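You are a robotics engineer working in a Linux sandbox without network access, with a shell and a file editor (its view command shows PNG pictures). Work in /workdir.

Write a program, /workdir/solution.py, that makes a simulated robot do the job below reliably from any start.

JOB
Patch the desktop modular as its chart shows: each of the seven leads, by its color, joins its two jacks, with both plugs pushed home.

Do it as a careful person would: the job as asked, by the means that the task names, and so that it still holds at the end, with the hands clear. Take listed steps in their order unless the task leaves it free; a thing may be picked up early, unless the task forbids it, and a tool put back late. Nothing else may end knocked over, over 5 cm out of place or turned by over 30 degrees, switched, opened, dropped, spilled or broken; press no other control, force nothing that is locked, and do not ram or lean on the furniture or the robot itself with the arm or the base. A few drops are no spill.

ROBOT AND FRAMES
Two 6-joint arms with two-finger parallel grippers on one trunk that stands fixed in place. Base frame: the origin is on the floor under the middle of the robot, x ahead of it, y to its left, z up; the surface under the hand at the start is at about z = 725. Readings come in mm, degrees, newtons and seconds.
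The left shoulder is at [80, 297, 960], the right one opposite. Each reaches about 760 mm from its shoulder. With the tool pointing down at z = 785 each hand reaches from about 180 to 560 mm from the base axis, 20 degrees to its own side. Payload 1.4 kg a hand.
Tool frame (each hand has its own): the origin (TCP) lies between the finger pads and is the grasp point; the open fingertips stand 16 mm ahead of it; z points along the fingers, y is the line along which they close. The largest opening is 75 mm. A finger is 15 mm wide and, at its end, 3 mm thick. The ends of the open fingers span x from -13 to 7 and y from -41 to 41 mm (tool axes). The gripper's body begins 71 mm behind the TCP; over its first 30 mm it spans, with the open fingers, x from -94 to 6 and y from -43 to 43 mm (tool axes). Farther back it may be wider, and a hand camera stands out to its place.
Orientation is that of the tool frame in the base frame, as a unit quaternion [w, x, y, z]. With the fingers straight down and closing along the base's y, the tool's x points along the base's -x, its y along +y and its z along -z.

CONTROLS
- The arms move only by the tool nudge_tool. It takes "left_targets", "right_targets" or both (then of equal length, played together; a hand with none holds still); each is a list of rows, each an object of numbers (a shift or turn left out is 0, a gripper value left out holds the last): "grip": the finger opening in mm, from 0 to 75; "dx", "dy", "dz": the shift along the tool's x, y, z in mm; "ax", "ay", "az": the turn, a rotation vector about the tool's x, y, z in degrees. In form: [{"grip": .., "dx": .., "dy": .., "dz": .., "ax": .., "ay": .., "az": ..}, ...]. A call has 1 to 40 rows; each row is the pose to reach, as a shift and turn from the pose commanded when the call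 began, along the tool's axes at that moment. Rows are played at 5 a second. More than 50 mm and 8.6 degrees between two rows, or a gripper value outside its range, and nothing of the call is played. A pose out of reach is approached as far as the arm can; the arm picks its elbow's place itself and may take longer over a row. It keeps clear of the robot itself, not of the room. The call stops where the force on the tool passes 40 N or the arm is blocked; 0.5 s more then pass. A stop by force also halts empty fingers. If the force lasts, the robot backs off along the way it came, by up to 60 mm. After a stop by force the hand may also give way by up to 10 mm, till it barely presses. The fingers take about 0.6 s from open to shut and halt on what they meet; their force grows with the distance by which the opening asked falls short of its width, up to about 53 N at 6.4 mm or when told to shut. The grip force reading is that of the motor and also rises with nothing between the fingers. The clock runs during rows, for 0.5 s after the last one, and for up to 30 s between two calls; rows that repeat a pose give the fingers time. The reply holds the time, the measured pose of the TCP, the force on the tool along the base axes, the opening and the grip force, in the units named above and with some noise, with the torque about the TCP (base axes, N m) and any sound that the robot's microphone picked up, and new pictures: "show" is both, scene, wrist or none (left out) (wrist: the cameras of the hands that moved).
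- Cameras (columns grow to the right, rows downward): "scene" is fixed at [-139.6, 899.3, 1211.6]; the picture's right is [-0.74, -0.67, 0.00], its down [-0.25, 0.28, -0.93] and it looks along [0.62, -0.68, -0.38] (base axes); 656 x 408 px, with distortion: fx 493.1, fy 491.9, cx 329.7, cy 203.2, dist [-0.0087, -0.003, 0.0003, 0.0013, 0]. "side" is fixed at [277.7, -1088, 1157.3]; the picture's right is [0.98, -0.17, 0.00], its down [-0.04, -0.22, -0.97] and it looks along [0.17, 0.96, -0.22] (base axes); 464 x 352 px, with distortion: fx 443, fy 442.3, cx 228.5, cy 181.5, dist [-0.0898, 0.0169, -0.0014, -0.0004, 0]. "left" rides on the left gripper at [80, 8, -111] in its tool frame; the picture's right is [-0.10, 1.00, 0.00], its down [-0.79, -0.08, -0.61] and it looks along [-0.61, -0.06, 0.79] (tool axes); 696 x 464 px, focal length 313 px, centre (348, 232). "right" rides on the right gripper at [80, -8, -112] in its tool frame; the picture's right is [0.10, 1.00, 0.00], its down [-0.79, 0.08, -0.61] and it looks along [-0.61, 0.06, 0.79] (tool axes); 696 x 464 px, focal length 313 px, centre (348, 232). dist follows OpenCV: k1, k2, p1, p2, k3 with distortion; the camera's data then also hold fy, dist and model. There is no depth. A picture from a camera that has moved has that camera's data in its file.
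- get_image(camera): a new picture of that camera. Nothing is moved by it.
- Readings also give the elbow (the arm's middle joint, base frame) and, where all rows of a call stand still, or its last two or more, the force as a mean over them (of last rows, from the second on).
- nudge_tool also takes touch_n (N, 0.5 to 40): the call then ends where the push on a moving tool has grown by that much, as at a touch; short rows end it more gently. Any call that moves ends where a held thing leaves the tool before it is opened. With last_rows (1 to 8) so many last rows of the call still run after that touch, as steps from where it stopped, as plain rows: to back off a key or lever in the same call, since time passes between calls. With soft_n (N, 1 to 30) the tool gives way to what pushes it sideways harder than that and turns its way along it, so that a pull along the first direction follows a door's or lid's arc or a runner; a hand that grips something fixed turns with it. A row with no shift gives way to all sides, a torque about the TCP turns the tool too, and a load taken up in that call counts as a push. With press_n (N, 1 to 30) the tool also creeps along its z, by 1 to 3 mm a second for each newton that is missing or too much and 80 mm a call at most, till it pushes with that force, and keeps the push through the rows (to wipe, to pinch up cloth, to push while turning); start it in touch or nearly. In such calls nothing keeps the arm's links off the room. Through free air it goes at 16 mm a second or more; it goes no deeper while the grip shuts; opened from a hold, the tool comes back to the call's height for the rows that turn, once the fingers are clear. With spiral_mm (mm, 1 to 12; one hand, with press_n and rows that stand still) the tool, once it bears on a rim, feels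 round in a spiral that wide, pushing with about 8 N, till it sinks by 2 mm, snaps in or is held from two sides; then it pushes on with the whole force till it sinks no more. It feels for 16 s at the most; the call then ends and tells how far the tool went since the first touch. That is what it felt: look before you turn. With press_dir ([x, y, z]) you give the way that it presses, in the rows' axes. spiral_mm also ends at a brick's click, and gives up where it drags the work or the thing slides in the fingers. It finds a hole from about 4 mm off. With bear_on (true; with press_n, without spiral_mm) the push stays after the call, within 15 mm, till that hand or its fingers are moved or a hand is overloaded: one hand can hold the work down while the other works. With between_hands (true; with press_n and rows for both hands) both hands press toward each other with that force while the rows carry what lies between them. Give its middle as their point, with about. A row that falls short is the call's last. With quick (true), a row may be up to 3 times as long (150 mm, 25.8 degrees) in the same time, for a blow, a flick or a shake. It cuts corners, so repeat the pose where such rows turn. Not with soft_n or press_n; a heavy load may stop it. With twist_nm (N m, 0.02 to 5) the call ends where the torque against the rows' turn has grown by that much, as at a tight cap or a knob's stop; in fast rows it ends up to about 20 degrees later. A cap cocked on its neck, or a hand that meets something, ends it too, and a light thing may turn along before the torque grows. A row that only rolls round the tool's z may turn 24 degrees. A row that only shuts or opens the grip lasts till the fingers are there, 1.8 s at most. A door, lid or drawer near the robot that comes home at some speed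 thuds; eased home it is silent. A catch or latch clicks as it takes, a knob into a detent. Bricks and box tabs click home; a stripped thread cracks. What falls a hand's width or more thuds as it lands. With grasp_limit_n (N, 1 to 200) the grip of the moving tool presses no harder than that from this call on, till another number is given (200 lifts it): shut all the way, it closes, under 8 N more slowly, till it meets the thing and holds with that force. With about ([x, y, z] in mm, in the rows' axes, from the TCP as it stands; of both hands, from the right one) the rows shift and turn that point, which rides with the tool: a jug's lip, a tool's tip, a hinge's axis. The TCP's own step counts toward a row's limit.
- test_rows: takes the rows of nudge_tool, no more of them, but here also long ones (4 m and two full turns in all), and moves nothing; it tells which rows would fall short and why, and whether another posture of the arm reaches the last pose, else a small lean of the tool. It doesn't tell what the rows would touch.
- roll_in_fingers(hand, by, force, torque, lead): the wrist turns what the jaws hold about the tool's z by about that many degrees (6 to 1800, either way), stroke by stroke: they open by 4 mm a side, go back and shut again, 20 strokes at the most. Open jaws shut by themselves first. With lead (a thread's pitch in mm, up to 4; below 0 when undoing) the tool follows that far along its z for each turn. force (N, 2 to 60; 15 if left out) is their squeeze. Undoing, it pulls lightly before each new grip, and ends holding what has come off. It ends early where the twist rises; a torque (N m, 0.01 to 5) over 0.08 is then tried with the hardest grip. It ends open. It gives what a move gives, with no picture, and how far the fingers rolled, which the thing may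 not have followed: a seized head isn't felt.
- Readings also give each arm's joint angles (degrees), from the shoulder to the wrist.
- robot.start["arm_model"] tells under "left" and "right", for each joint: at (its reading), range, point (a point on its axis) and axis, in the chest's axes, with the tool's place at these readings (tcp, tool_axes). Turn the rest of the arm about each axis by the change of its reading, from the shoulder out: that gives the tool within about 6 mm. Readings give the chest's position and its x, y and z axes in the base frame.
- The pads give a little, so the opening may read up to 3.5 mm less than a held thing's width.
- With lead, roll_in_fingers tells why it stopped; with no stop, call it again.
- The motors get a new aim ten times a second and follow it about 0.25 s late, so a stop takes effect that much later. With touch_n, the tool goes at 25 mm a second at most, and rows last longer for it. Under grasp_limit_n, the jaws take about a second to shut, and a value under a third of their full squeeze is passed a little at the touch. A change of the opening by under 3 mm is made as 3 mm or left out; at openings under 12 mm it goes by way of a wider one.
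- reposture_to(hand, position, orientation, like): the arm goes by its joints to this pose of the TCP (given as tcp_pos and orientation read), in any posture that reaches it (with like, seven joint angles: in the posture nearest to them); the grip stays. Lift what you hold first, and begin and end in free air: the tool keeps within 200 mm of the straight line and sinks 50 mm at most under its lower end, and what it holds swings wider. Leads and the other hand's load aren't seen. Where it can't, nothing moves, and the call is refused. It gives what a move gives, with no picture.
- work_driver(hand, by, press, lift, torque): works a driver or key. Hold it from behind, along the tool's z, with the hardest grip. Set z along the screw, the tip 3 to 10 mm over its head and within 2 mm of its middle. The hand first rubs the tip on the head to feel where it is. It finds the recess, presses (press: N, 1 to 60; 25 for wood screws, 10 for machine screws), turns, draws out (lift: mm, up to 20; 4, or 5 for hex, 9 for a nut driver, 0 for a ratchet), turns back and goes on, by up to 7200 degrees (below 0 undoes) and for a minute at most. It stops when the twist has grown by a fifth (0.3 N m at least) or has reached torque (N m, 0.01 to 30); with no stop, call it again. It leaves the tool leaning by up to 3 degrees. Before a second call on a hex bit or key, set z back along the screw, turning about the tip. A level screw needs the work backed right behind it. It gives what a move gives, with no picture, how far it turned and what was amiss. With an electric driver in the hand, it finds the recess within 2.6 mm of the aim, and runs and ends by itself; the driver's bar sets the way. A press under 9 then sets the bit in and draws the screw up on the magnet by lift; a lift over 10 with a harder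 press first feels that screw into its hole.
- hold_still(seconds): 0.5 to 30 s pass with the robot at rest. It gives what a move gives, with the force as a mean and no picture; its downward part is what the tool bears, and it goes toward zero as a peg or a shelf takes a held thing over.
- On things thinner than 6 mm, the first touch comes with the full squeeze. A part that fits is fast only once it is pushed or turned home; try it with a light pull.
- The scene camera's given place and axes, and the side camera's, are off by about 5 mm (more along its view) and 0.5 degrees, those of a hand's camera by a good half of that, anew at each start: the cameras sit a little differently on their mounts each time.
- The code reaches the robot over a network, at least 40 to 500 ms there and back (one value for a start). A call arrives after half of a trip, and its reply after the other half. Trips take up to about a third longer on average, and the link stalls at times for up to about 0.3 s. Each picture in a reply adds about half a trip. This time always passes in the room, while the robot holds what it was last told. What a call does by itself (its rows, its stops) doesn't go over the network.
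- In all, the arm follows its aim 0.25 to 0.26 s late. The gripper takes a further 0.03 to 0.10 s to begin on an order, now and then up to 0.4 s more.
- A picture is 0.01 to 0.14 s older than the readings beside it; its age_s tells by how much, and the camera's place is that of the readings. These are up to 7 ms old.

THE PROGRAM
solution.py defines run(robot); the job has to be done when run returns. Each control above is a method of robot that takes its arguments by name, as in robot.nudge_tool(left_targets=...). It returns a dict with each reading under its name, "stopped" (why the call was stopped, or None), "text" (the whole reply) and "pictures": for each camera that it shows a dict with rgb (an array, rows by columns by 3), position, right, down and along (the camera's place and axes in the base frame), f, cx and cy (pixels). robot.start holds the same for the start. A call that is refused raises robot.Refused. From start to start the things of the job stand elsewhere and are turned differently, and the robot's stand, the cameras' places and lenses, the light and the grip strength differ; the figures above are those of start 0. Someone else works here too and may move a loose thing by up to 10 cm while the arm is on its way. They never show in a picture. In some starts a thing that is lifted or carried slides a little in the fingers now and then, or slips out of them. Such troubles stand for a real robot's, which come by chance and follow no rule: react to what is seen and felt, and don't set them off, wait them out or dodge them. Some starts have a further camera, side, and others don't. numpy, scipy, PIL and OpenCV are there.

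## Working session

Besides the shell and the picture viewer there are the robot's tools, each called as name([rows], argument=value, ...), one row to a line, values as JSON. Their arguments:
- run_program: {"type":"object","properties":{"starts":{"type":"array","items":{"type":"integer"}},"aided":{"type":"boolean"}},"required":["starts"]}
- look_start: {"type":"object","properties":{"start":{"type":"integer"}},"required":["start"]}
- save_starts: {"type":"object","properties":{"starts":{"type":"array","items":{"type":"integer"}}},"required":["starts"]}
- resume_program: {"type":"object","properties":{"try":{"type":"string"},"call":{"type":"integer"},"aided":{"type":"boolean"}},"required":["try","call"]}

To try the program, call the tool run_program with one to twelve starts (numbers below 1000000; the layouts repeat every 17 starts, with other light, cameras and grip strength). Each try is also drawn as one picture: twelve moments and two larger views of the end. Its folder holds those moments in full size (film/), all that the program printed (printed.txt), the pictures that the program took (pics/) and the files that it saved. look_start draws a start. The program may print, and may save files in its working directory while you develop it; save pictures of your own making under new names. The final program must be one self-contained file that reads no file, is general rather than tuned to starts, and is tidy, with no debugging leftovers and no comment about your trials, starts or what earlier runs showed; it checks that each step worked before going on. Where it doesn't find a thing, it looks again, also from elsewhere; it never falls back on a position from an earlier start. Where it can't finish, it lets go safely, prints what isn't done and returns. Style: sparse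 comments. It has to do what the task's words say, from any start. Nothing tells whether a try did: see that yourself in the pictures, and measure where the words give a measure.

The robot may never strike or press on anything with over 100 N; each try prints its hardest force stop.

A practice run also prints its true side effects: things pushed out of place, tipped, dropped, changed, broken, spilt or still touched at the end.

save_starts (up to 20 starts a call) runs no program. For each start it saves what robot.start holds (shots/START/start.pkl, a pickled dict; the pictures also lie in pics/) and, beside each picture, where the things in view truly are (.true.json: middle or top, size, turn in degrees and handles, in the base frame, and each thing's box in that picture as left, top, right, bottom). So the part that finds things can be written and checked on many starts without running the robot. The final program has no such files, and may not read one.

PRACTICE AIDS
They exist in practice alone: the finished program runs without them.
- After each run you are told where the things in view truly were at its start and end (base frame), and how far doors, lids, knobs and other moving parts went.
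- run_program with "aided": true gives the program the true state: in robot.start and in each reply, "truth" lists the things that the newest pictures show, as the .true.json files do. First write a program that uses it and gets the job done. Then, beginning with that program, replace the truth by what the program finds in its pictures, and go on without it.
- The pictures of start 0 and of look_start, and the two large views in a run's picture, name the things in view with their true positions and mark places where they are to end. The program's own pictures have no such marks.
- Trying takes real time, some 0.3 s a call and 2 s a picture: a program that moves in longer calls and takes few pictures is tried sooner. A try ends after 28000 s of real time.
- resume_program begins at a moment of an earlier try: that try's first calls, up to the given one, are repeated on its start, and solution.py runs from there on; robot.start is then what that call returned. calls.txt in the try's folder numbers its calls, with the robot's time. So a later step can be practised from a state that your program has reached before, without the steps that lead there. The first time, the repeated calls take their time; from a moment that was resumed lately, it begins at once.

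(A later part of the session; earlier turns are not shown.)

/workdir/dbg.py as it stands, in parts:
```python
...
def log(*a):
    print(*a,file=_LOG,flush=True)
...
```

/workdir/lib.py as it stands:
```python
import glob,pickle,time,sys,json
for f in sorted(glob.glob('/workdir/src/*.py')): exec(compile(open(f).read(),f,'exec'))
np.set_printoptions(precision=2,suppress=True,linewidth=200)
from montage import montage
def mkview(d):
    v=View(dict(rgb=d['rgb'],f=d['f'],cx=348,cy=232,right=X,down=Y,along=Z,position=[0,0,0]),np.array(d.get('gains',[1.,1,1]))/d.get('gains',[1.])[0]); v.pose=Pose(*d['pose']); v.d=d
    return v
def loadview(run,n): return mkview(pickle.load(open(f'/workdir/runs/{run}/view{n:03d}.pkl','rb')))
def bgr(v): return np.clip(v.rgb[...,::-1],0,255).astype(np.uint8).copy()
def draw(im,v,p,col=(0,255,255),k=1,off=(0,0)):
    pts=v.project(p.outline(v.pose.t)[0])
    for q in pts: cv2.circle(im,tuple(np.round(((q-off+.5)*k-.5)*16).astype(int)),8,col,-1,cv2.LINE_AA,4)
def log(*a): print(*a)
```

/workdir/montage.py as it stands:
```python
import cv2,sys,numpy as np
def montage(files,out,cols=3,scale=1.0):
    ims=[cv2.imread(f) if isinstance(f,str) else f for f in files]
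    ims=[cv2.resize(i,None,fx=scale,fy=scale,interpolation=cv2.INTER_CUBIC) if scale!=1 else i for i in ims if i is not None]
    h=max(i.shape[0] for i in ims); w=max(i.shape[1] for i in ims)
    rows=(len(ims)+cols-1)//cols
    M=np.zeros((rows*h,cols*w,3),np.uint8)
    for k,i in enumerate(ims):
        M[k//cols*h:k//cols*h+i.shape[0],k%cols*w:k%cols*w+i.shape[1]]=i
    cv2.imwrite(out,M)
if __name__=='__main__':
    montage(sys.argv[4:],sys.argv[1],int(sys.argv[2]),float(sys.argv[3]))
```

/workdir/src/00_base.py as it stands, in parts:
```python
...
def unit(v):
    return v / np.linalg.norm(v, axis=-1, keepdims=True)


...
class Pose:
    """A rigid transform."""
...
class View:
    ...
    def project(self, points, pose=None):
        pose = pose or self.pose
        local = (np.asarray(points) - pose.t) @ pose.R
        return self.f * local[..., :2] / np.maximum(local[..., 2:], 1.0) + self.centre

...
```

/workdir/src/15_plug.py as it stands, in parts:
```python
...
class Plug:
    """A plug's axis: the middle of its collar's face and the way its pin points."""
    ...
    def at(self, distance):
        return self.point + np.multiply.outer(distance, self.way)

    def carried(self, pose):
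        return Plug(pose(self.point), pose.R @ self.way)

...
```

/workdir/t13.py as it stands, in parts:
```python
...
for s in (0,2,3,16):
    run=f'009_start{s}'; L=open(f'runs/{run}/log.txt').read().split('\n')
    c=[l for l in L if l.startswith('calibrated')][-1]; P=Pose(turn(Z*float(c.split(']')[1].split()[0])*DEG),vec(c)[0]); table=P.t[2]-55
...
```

```bash
cd /workdir && for s in 0 1 3 4; do grep TRY runs/012_start$s/log.txt | awk '{printf "%s%s:%s(%s) ",$2,$3,substr($4,1,1),$5}'; echo; done; python3 - <<'P'
import re,glob,numpy as np
np.set_printoptions(precision=1,suppress=True,linewidth=200)
def vec(l): return [np.array(x.split(),float) for x in re.findall(r'\[([-0-9. e+]+)\]',l)]
for s in (0,1,3,4):
    cur=[]
    for l in open(f'runs/012_start{s}/log.txt'):
        if l.startswith(('   creep','   pu','   pre','   sl')): cur.append((l.split()[0][:3],vec(l)[-2]))
        if l.startswith('TRY'):
            if s in (0,1) or 'False' in l: print(s,l.split()[1:4],' '.join(k[0]+'(%.1f,%.1f,%.1f)'%tuple(v) for k,v in cur[2:]))
            cur=[]
P
```

```text
A2:T(13) B3:T(8) A4:F(13) B13:T(10) A12:F(13) B11:T(10) A10:F(13) B1:T(10) B2:T(9) A3:T(9) B4:T(9) A13:T(9) B12:T(9) A11:T(10) B10:T(12) A1:F(13) 
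A2:F(13) B3:T(13) A4:F(13) B13:T(14) A12:T(10) B11:T(9) A10:T(10) B1:T(11) B2:T(22) A3:T(11) B4:F(19) A13:F(13) B12:T(12) A11:T(10) B10:F(24) A1:T(11) 
A2:T(11) B3:T(11) A4:T(11) B13:T(14) A12:T(11) B11:T(14) A10:T(10) B1:T(13) B2:T(12) A3:T(11) B4:T(12) A13:T(13) B12:T(11) A11:T(11) B10:T(13) A1:T(11) 
A2:T(12) B3:T(11) A4:T(9) B13:T(10) A12:F(12) B11:T(9) A10:T(9) B1:T(9) B2:T(9) A3:F(12) B4:T(9) A13:T(10) B12:T(9) A11:T(10) B10:T(10) A1:F(12) 
0 ['A', '2', 'True'] c(-7.6,0.5,-2.0) c(-3.2,-0.4,-0.9) c(-2.6,0.5,-2.3) c(-2.2,0.7,-2.1) p(-2.1,0.2,-1.9) p(-1.2,0.1,-1.4) p(-1.1,0.1,-1.4) p(6.7,0.4,3.4)
0 ['B', '3', 'True'] c(-8.2,-0.0,-4.6) c(-0.7,-1.2,2.2) c(-0.5,0.1,1.3) p(5.9,-0.2,2.4)
0 ['A', '4', 'False'] c(-3.9,-1.2,0.5) c(-3.3,0.1,-0.7) c(-2.0,0.2,-0.7) c(-1.8,0.2,-0.9) p(-1.1,0.5,-0.4) p(-0.7,1.0,-0.0) p(-0.6,0.9,-0.1) p(-0.3,1.1,0.3)
0 ['B', '13', 'True'] c(-5.7,-0.0,-0.1) c(-1.7,0.1,1.1) c(-1.1,-0.1,-0.2) p(1.3,0.9,1.3) s(3.4,-0.4,1.5) p(5.2,0.8,1.6)
0 ['A', '12', 'False'] c(-4.5,-0.4,-0.7) c(-3.2,0.1,-0.7) c(-2.3,-0.6,-1.4) c(-2.0,-0.1,-1.6) p(-1.6,0.1,-1.2) p(-1.1,0.3,-0.6) p(-1.1,0.2,-0.6) p(-0.7,0.2,-0.2)
0 ['B', '11', 'True'] c(-5.7,1.7,-0.0) c(-3.3,0.8,-0.4) c(-1.5,0.2,-0.6) p(-0.4,1.5,0.2) s(2.7,0.1,1.2) p(5.4,2.5,1.0)
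0 ['A', '10', 'False'] c(-6.2,0.4,-0.5) c(-2.5,0.3,-1.3) c(-2.3,0.3,-1.3) c(-2.4,0.1,-5.5) p(-2.0,0.5,-5.1) p(-1.5,0.3,-4.6) p(-1.5,0.3,-4.6) p(-1.1,0.1,-4.2)
0 ['B', '1', 'True'] c(-7.3,-0.7,-2.5) c(-2.1,-1.0,1.2) c(-1.1,0.6,-0.6) p(1.3,-0.6,0.5) s(3.4,1.0,0.6) p(4.2,-0.3,0.9)
0 ['B', '2', 'True'] c(-2.9,-1.0,1.5) c(-2.5,-1.0,-0.4) c(-2.6,0.1,-1.6) p(1.8,0.1,0.8) s(4.8,-1.8,0.4)
0 ['A', '3', 'True'] c(-7.7,0.5,-2.7) c(-3.5,0.5,0.1) c(0.0,0.1,0.2) c(2.6,0.5,0.2) p(7.8,0.9,0.3)
0 ['B', '4', 'True'] c(-4.8,-0.0,0.4) c(-5.5,1.4,-2.6) c(-0.7,-0.3,0.4) p(2.6,0.2,0.9) p(5.1,0.5,1.0)
0 ['A', '13', 'True'] c(-4.8,-0.1,-0.1) c(-3.1,1.0,-0.1) c(0.1,-0.5,0.3) c(3.0,-0.2,-0.1) p(7.6,0.4,0.9)
0 ['B', '12', 'True'] c(-4.4,-1.1,2.2) c(-3.5,1.1,-0.4) c(-0.1,-0.2,-0.4) p(2.2,0.4,1.2) s(5.9,-1.3,1.3)
0 ['A', '11', 'True'] c(-3.8,-0.1,0.4) c(-3.4,-0.1,-0.7) c(-0.0,0.6,0.2) c(2.9,0.7,0.2) p(7.8,0.6,0.7)
0 ['B', '10', 'True'] c(-6.4,-0.2,-1.0) c(-1.2,-0.5,1.5) c(-1.6,-0.0,-1.5) p(-1.0,-1.7,-1.4) s(0.9,-0.3,2.5) s(2.1,0.6,0.9) p(4.9,-0.4,1.1)
0 ['A', '1', 'False'] c(-3.4,0.0,0.7) c(-3.5,0.0,0.4) c(-0.8,-0.0,-0.9) c(-0.6,0.1,-1.1) p(-0.1,-0.5,-0.9) p(0.6,-0.7,-0.5) p(0.6,-0.8,-0.5) p(1.1,-0.9,-0.0)
1 ['A', '2', 'False'] c(-6.5,1.1,-0.9) c(-2.2,-1.3,-0.3) c(-2.5,-1.4,-1.0) c(-1.8,0.6,-1.8) p(-1.5,0.2,-1.8) p(-1.0,0.1,-1.6) p(-1.0,0.1,-1.7) p(-0.3,0.3,-1.2)
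1 ['B', '3', 'True'] c(-6.4,0.5,0.2) c(-2.7,1.0,-0.9) c(-2.6,1.0,-1.0) p(-2.4,1.3,-0.9) s(1.1,0.7,3.5) p(1.2,0.9,3.0) p(3.8,0.7,3.5) p(6.8,0.6,5.0)
1 ['A', '4', 'False'] c(-3.8,-0.1,1.9) c(-4.0,0.0,-3.1) c(-2.9,0.1,-2.1) c(-2.6,0.0,-3.5) p(-2.5,0.2,-3.5) p(-2.0,0.3,-3.1) p(-1.9,0.4,-3.1) p(-1.5,0.3,-2.9)
1 ['B', '13', 'True'] c(-3.4,-0.2,2.1) c(-4.4,0.3,-1.5) c(-2.7,0.2,-3.5) p(-2.0,0.1,-3.9) s(-1.6,0.4,-2.0) s(-1.3,-1.0,0.0) s(0.8,1.2,2.9) p(1.8,2.1,2.5) p(4.0,2.2,2.9)
1 ['A', '12', 'True'] c(-7.4,0.2,-1.6) c(-0.7,0.2,2.1) c(0.2,0.8,0.4) c(0.4,0.2,0.1) p(4.3,1.0,0.8)
1 ['B', '11', 'True'] c(-7.8,0.2,-3.0) c(-3.2,0.1,-1.0) c(-0.8,1.2,0.2) p(2.5,2.8,0.2) p(5.0,2.8,0.6)
1 ['A', '10', 'True'] c(-3.0,-0.3,2.1) c(-4.0,0.5,-0.0) c(-1.1,1.6,-0.7) c(-0.2,1.3,-1.7) p(3.1,3.4,-0.5) p(7.0,3.3,1.2)
1 ['B', '1', 'True'] c(-6.4,0.6,-1.6) c(-1.6,-0.4,0.6) c(-0.9,-0.0,-1.2) p(2.3,1.7,0.5) s(2.9,1.5,1.1) p(4.2,1.9,0.6)
1 ['B', '2', 'True'] c(-4.7,0.7,0.8) c(-2.6,0.3,-0.6) c(-2.5,0.3,-1.8) p(-0.3,1.0,-0.3) s(0.4,1.0,0.7) s(-0.5,-0.1,1.5) s(-0.9,-0.1,0.6) s(-1.3,-2.9,1.4) s(-1.6,-2.5,-1.6) s(-1.6,-2.6,-1.6) s(-1.9,-0.3,-1.8) s(-1.7,0.0,-1.4) s(0.4,6.5,1.2) p(1.0,3.4,1.2) p(2.1,3.0,1.5) p(5.4,3.3,3.5)
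1 ['A', '3', 'True'] c(-2.6,-0.0,2.3) c(-4.5,1.5,-1.8) c(-0.5,0.3,0.5) c(-0.4,0.3,-0.1) p(0.4,1.2,0.1) p(6.0,2.8,1.9)
1 ['B', '4', 'False'] c(-7.8,0.1,-2.6) c(-0.6,-0.8,1.5) c(-0.8,0.0,-0.9) p(-0.3,-0.1,-0.6) s(0.3,-0.0,0.2) s(0.3,-0.2,0.3) s(0.4,0.2,2.0) s(-0.5,-0.8,0.4) s(-0.6,0.0,-0.5) s(-0.7,-1.9,-3.4) p(-0.3,-1.0,-3.8) p(0.1,-0.4,-3.8) p(0.3,-0.1,-3.5)
1 ['A', '13', 'False'] c(-4.0,1.2,0.7) c(-4.5,0.1,-0.6) c(-0.1,-0.4,-2.0) c(0.1,-0.2,-1.9) p(0.1,0.3,-1.7) p(0.8,0.4,-1.7) p(0.8,0.5,-2.1) p(1.2,0.6,-1.8)
1 ['B', '12', 'True'] c(-8.0,-0.1,-2.8) c(-0.7,0.1,1.7) c(-2.4,-0.6,-2.9) p(2.1,-1.0,0.5) s(2.4,0.9,0.0) s(3.7,1.8,0.2) p(5.9,0.7,0.3)
1 ['A', '11', 'True'] c(-3.5,-0.3,1.4) c(-4.6,0.3,-3.0) c(-1.8,0.2,-1.1) c(1.3,0.0,-0.1) p(5.9,1.9,-0.8)
1 ['B', '10', 'False'] c(-3.4,0.4,1.6) c(-5.2,-0.4,-3.1) c(0.5,0.4,0.4) p(1.9,1.5,0.5) s(2.0,1.4,0.7) s(1.4,-0.3,0.2) s(1.4,-0.5,0.1) s(0.5,-9.3,-1.8) s(1.0,-6.5,-1.5) s(1.0,-6.3,-1.8) s(0.8,-5.6,-1.9) s(0.8,-4.8,-2.0) s(0.9,-3.6,-1.6) s(0.8,-1.6,-1.5) s(0.9,-0.7,-1.1) p(1.0,-3.8,-2.4) p(1.5,-4.0,-2.5) p(1.6,-3.9,-2.9)
1 ['A', '1', 'True'] c(-4.9,0.7,0.2) c(-3.3,-0.0,-1.2) c(0.5,0.5,0.2) c(0.3,-0.7,-1.6) p(2.9,2.3,-1.4) p(7.9,2.4,1.4)
4 ['A', '12', 'False'] c(-4.0,0.2,-0.3) c(-2.5,0.3,0.9) c(-1.4,-0.4,-0.3) c(-0.3,-0.4,-1.4) p(0.2,-0.2,-1.1) p(0.6,0.2,-0.5) p(0.7,0.2,-0.7) p(1.2,0.3,-0.3)
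4 ['A', '3', 'False'] c(-3.6,-0.4,1.5) c(-1.0,-0.2,1.2) c(-1.7,-0.1,-0.2) c(-0.5,-0.8,-2.8) p(-0.3,-0.5,-2.5) p(0.2,-0.4,-2.1) p(0.2,-0.3,-2.2) p(0.6,-0.4,-1.9)
4 ['A', '1', 'False'] c(-5.0,-0.2,-0.7) c(-3.6,0.1,-3.4) c(-1.9,0.3,-2.1) c(0.8,0.1,-0.8) p(1.3,0.2,-0.7) p(1.5,0.3,-0.2) p(1.5,0.3,-0.2) p(2.0,0.2,0.3)
```

```bash
cd /workdir
python3 - <<'P'
import re,glob,numpy as np
np.set_printoptions(precision=1,suppress=True,linewidth=200)
def vec(l): return [np.array(x.split(),float) for x in re.findall(r'\[([-0-9. e+]+)\]',l)]
for f in sorted(glob.glob('runs/01[12]_start*/log.txt')):
    out=[]
    for l in open(f):
        if l.startswith('  held'):
            v=vec(l); d=np.r_[v[2]-v[0],v[3]-v[1]]; q=[float(x[1:]) for x in l.split()[-6:]]
            if np.abs(d).max()>1.6 or sum(q[2:])<1.2: out.append(f'{l.split()[1]} {d} {q}')
    print(f,len(out)); print('\n'.join('    '+o for o in out[:7]))
P
grep -h '^  held' runs/012_start1/log.txt | cut -c1-160
```

```text
runs/011_start0/log.txt 1
    41 [1.3 0.  1.  1.9 0.3 1.7] [0.7, 0.0, 0.0, 0.7, 0.8, 1.0]
runs/011_start1/log.txt 5
    20 [0.8 0.  0.5 1.  1.6 0.7] [0.2, 0.0, 0.3, 0.1, 0.1, 0.4]
    38 [0.4 0.3 0.3 0.3 0.7 0.2] [0.2, 0.0, 0.0, 0.3, 0.1, 0.4]
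    52 [-0.5  0.3 -0.6 -1.6 -0.  -1.8] [0.8, 0.0, 0.3, 0.0, 0.8, 0.6]
    56 [ 0.4 -0.3  0.4  0.8 -0.3  0.9] [0.0, 0.0, 0.0, 0.8, 0.1, 0.2]
    76 [ 0.8 -0.3  1.2  0.6 -2.4  0.9] [0.6, 0.0, 0.0, 0.6, 0.7, 0.7]
runs/011_start16/log.txt 1
    40 [0.4 0.7 0.3 0.3 1.2 0.2] [0.0, 0.0, 0.0, 0.4, 0.1, 0.4]
runs/011_start2/log.txt 1
    26 [ 0.8  0.7 -0.6 -0.   0.1 -1.6] [0.8, 0.0, 0.8, 0.0, 0.6, 0.9]
runs/011_start3/log.txt 3
    46 [0.4 0.5 0.4 1.1 0.1 1.2] [0.0, 0.0, 0.0, 0.1, 0.3, 0.4]
    57 [-0.4 -0.1 -0.1  0.7 -0.4  1.1] [0.2, 0.0, 0.0, 0.1, 0.4, 0.6]
    66 [ 0.2 -0.2 -0.  -1.1 -0.2 -1.6] [0.0, 0.0, 0.8, 0.4, 0.6, 1.0]
runs/011_start4/log.txt 4
    19 [ 0.6  0.6  0.4  0.2  3.2 -0.1] [0.3, 0.0, 0.8, 0.2, 0.8, 0.6]
    38 [-0.2  0.3 -0.2 -0.2  2.1 -0.2] [0.0, 0.0, 0.0, 0.3, 0.4, 0.3]
    57 [-0.2 -0.2  0.6 -0.4 -2.   0.3] [0.4, 0.0, 0.5, 0.8, 0.6, 0.6]
    58 [ 0.2 -0.1  0.  -1.2 -0.7 -1.8] [0.0, 0.0, 1.0, 0.1, 0.6, 0.4]
runs/012_start0/log.txt 0

runs/012_start1/log.txt 10
    20 [1.1 0.6 0.8 1.1 2.3 0.7] [0.2, 0.0, 0.7, 0.3, 0.5, 0.7]
    21 [1.3 0.4 1.2 1.4 1.7 1.2] [0.3, 0.0, 0.3, 0.6, 0.8, 0.4]
    22 [ 0.6  0.1  1.   1.9 -0.3  2.4] [0.4, 0.0, 0.0, 0.6, 0.8, 1.0]
    23 [0.5 0.2 1.2 1.7 1.6 2.5] [0.5, 0.0, 0.0, 0.4, 0.8, 0.2]
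    24 [0.1 0.1 0.7 1.  0.8 1.6] [0.4, 0.0, 0.0, 0.3, 0.8, 0.2]
    25 [-0.   0.2  0.8  1.   1.5  1.7] [0.5, 0.0, 0.0, 0.3, 0.8, 0.0]
    27 [-0.2  0.   0.6  0.8  0.5  1.6] [0.6, 0.0, 0.0, 0.1, 0.8, 0.2]
runs/012_start3/log.txt 0

runs/012_start4/log.txt 0

  held 20 12.0 pred [-0.5   0.   13.44] [-38.86  -0.    45.5 ] seen [ 0.64  0.57 14.21] [-37.77   2.32  46.17] b0.2 c0.0 p0.7 f0.3 r0.5 t0.7
  held 21 12.0 pred [-0.5   0.   13.44] [-38.86  -0.    45.5 ] seen [ 0.84  0.43 14.62] [-37.5    1.71  46.69] b0.3 c0.0 p0.3 f0.6 r0.8 t0.4
  held 22 12.0 pred [ 0.18  0.21 14.03] [-38.18   0.86  46.1 ] seen [ 0.79  0.32 15.05] [-36.32   0.6   48.54] b0.4 c0.0 p0.0 f0.6 r0.8 t1.0
  held 23 12.0 pred [ 0.49  0.27 14.53] [-37.26   0.73  47.32] seen [ 1.    0.51 15.78] [-35.57   2.32  49.83] b0.5 c0.0 p0.0 f0.4 r0.8 t0.2
  held 24 12.0 pred [ 0.75  0.39 15.15] [-36.42   1.53  48.58] seen [ 0.84  0.53 15.8 ] [-35.42   2.3   50.18] b0.4 c0.0 p0.0 f0.3 r0.8 t0.2
  held 25 12.0 pred [ 0.8   0.46 15.48] [-35.92   1.91  49.38] seen [ 0.79  0.71 16.27] [-34.97   3.37  51.12] b0.5 c0.0 p0.0 f0.3 r0.8 t0.0
  held 26 12.0 pred [ 0.79  0.59 15.87] [-35.45   2.64  50.26] seen [ 0.42  0.52 16.22] [-35.55   2.85  50.87] b0.5 c0.0 p0.0 f0.3 r0.8 t0.2
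  held 27 12.0 pred [ 0.61  0.55 16.05] [-35.5    2.75  50.56] seen [ 0.43  0.6  16.64] [-34.7    3.22  52.12] b0.6 c0.0 p0.0 f0.1 r0.8 t0.2
  held 28 12.0 pred [ 0.52  0.57 16.34] [-35.1    2.98  51.34] seen [ 0.4   0.33 16.65] [-34.51   2.18  52.4 ] b0.3 c0.0 p0.0 f0.4 r0.8 t1.0
  held 29 12.0 pred [ 0.46  0.45 16.49] [-34.81   2.58  51.87] seen [ 0.32  0.45 17.07] [-34.65   2.27  52.76] b0.5 c0.0 p0.0 f0.4 r0.8 t1.0
  held 30 12.4 pred [ 0.39  0.45 16.78] [-34.73   2.42  52.32] seen [ 0.25  0.17 17.72] [-33.44   1.89  54.63] b0.7 c0.0 p0.0 f0.3 r0.9 t1.0
  held 31 12.4 pred [ 0.32  0.31 17.25] [-34.09   2.16  53.48] seen [ 0.09  0.21 18.01] [-33.37   2.29  55.1 ] b0.6 c0.0 p0.0 f0.2 r0.8 t0.3
  held 32 12.4 pred [ 0.21  0.26 17.63] [-33.73   2.23  54.29] seen [ 0.04  0.13 17.61] [-33.62   1.67  54.55] b0.4 c0.0 p0.0 f0.3 r0.8 t0.3
  held 33 12.4 pred [ 0.12  0.19 17.62] [-33.68   1.95  54.42] seen [-0.1   0.21 18.41] [-33.64   2.33  55.43] b0.6 c0.0 p0.0 f0.3 r0.9 t0.3
  held 34 12.4 pred [ 0.01  0.2  18.01] [-33.66   2.14  54.93] seen [-0.22  0.19 18.64] [-33.7    2.24  55.72] b0.8 c0.0 p0.0 f0.2 r0.8 t0.3
  held 35 12.4 pred [-0.1   0.19 18.32] [-33.68   2.19  55.32] seen [-0.37  0.13 19.08] [-33.38   2.4   56.56] b0.7 c0.0 p0.0 f0.0 r0.8 t0.3
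  held 36 12.4 pred [-0.24  0.16 18.7 ] [-33.53   2.3   55.94] seen [-0.59  0.13 19.47] [-33.54   2.63  56.99] b0.7 c0.0 p0.0 f0.0 r0.8 t0.7
```

```bash
cd /workdir && cat > t14.py <<'E'
from lib import *
import re
def vec(l): return [np.array(x.split(),float) for x in re.findall(r'\[([-0-9. e+]+)\]',l)]
ims=[]
for spec in sys.argv[1:]:
    run,n=spec.split(':'); n=int(n)
    l=[l for l in open(f'runs/{run}/log.txt') if l.startswith(f'  held {n} ')][0]; w=vec(l)
    v=loadview(run,n); T=Pose(*v.d['tool']); way=unit(w[3]-w[2]); p=Plug(w[2]+20*way,way).carried(T)
    c=np.round(v.project(p.at(-5))).astype(int); off=c-[50,62]; k=4
    im=cv2.resize(bgr(v)[off[1]:off[1]+130,off[0]:off[0]+100],None,fx=k,fy=k,interpolation=cv2.INTER_CUBIC)
    draw(im,v,p,(0,255,255),k,off); cv2.putText(im,spec,(4,14),0,.5,(0,255,0)); ims.append(im)
while len(ims)%4: ims.append(ims[0]*0)
cv2.imwrite('v/a.png',np.vstack([np.hstack(ims[i:i+4]) for i in range(0,len(ims),4)]))
E
python3 t14.py 012_start1:21 012_start1:24 012_start1:36 012_start0:24 011_start1:39 011_start3:46 011_start4:19 009_start0:21
```

```text
(no output)
```

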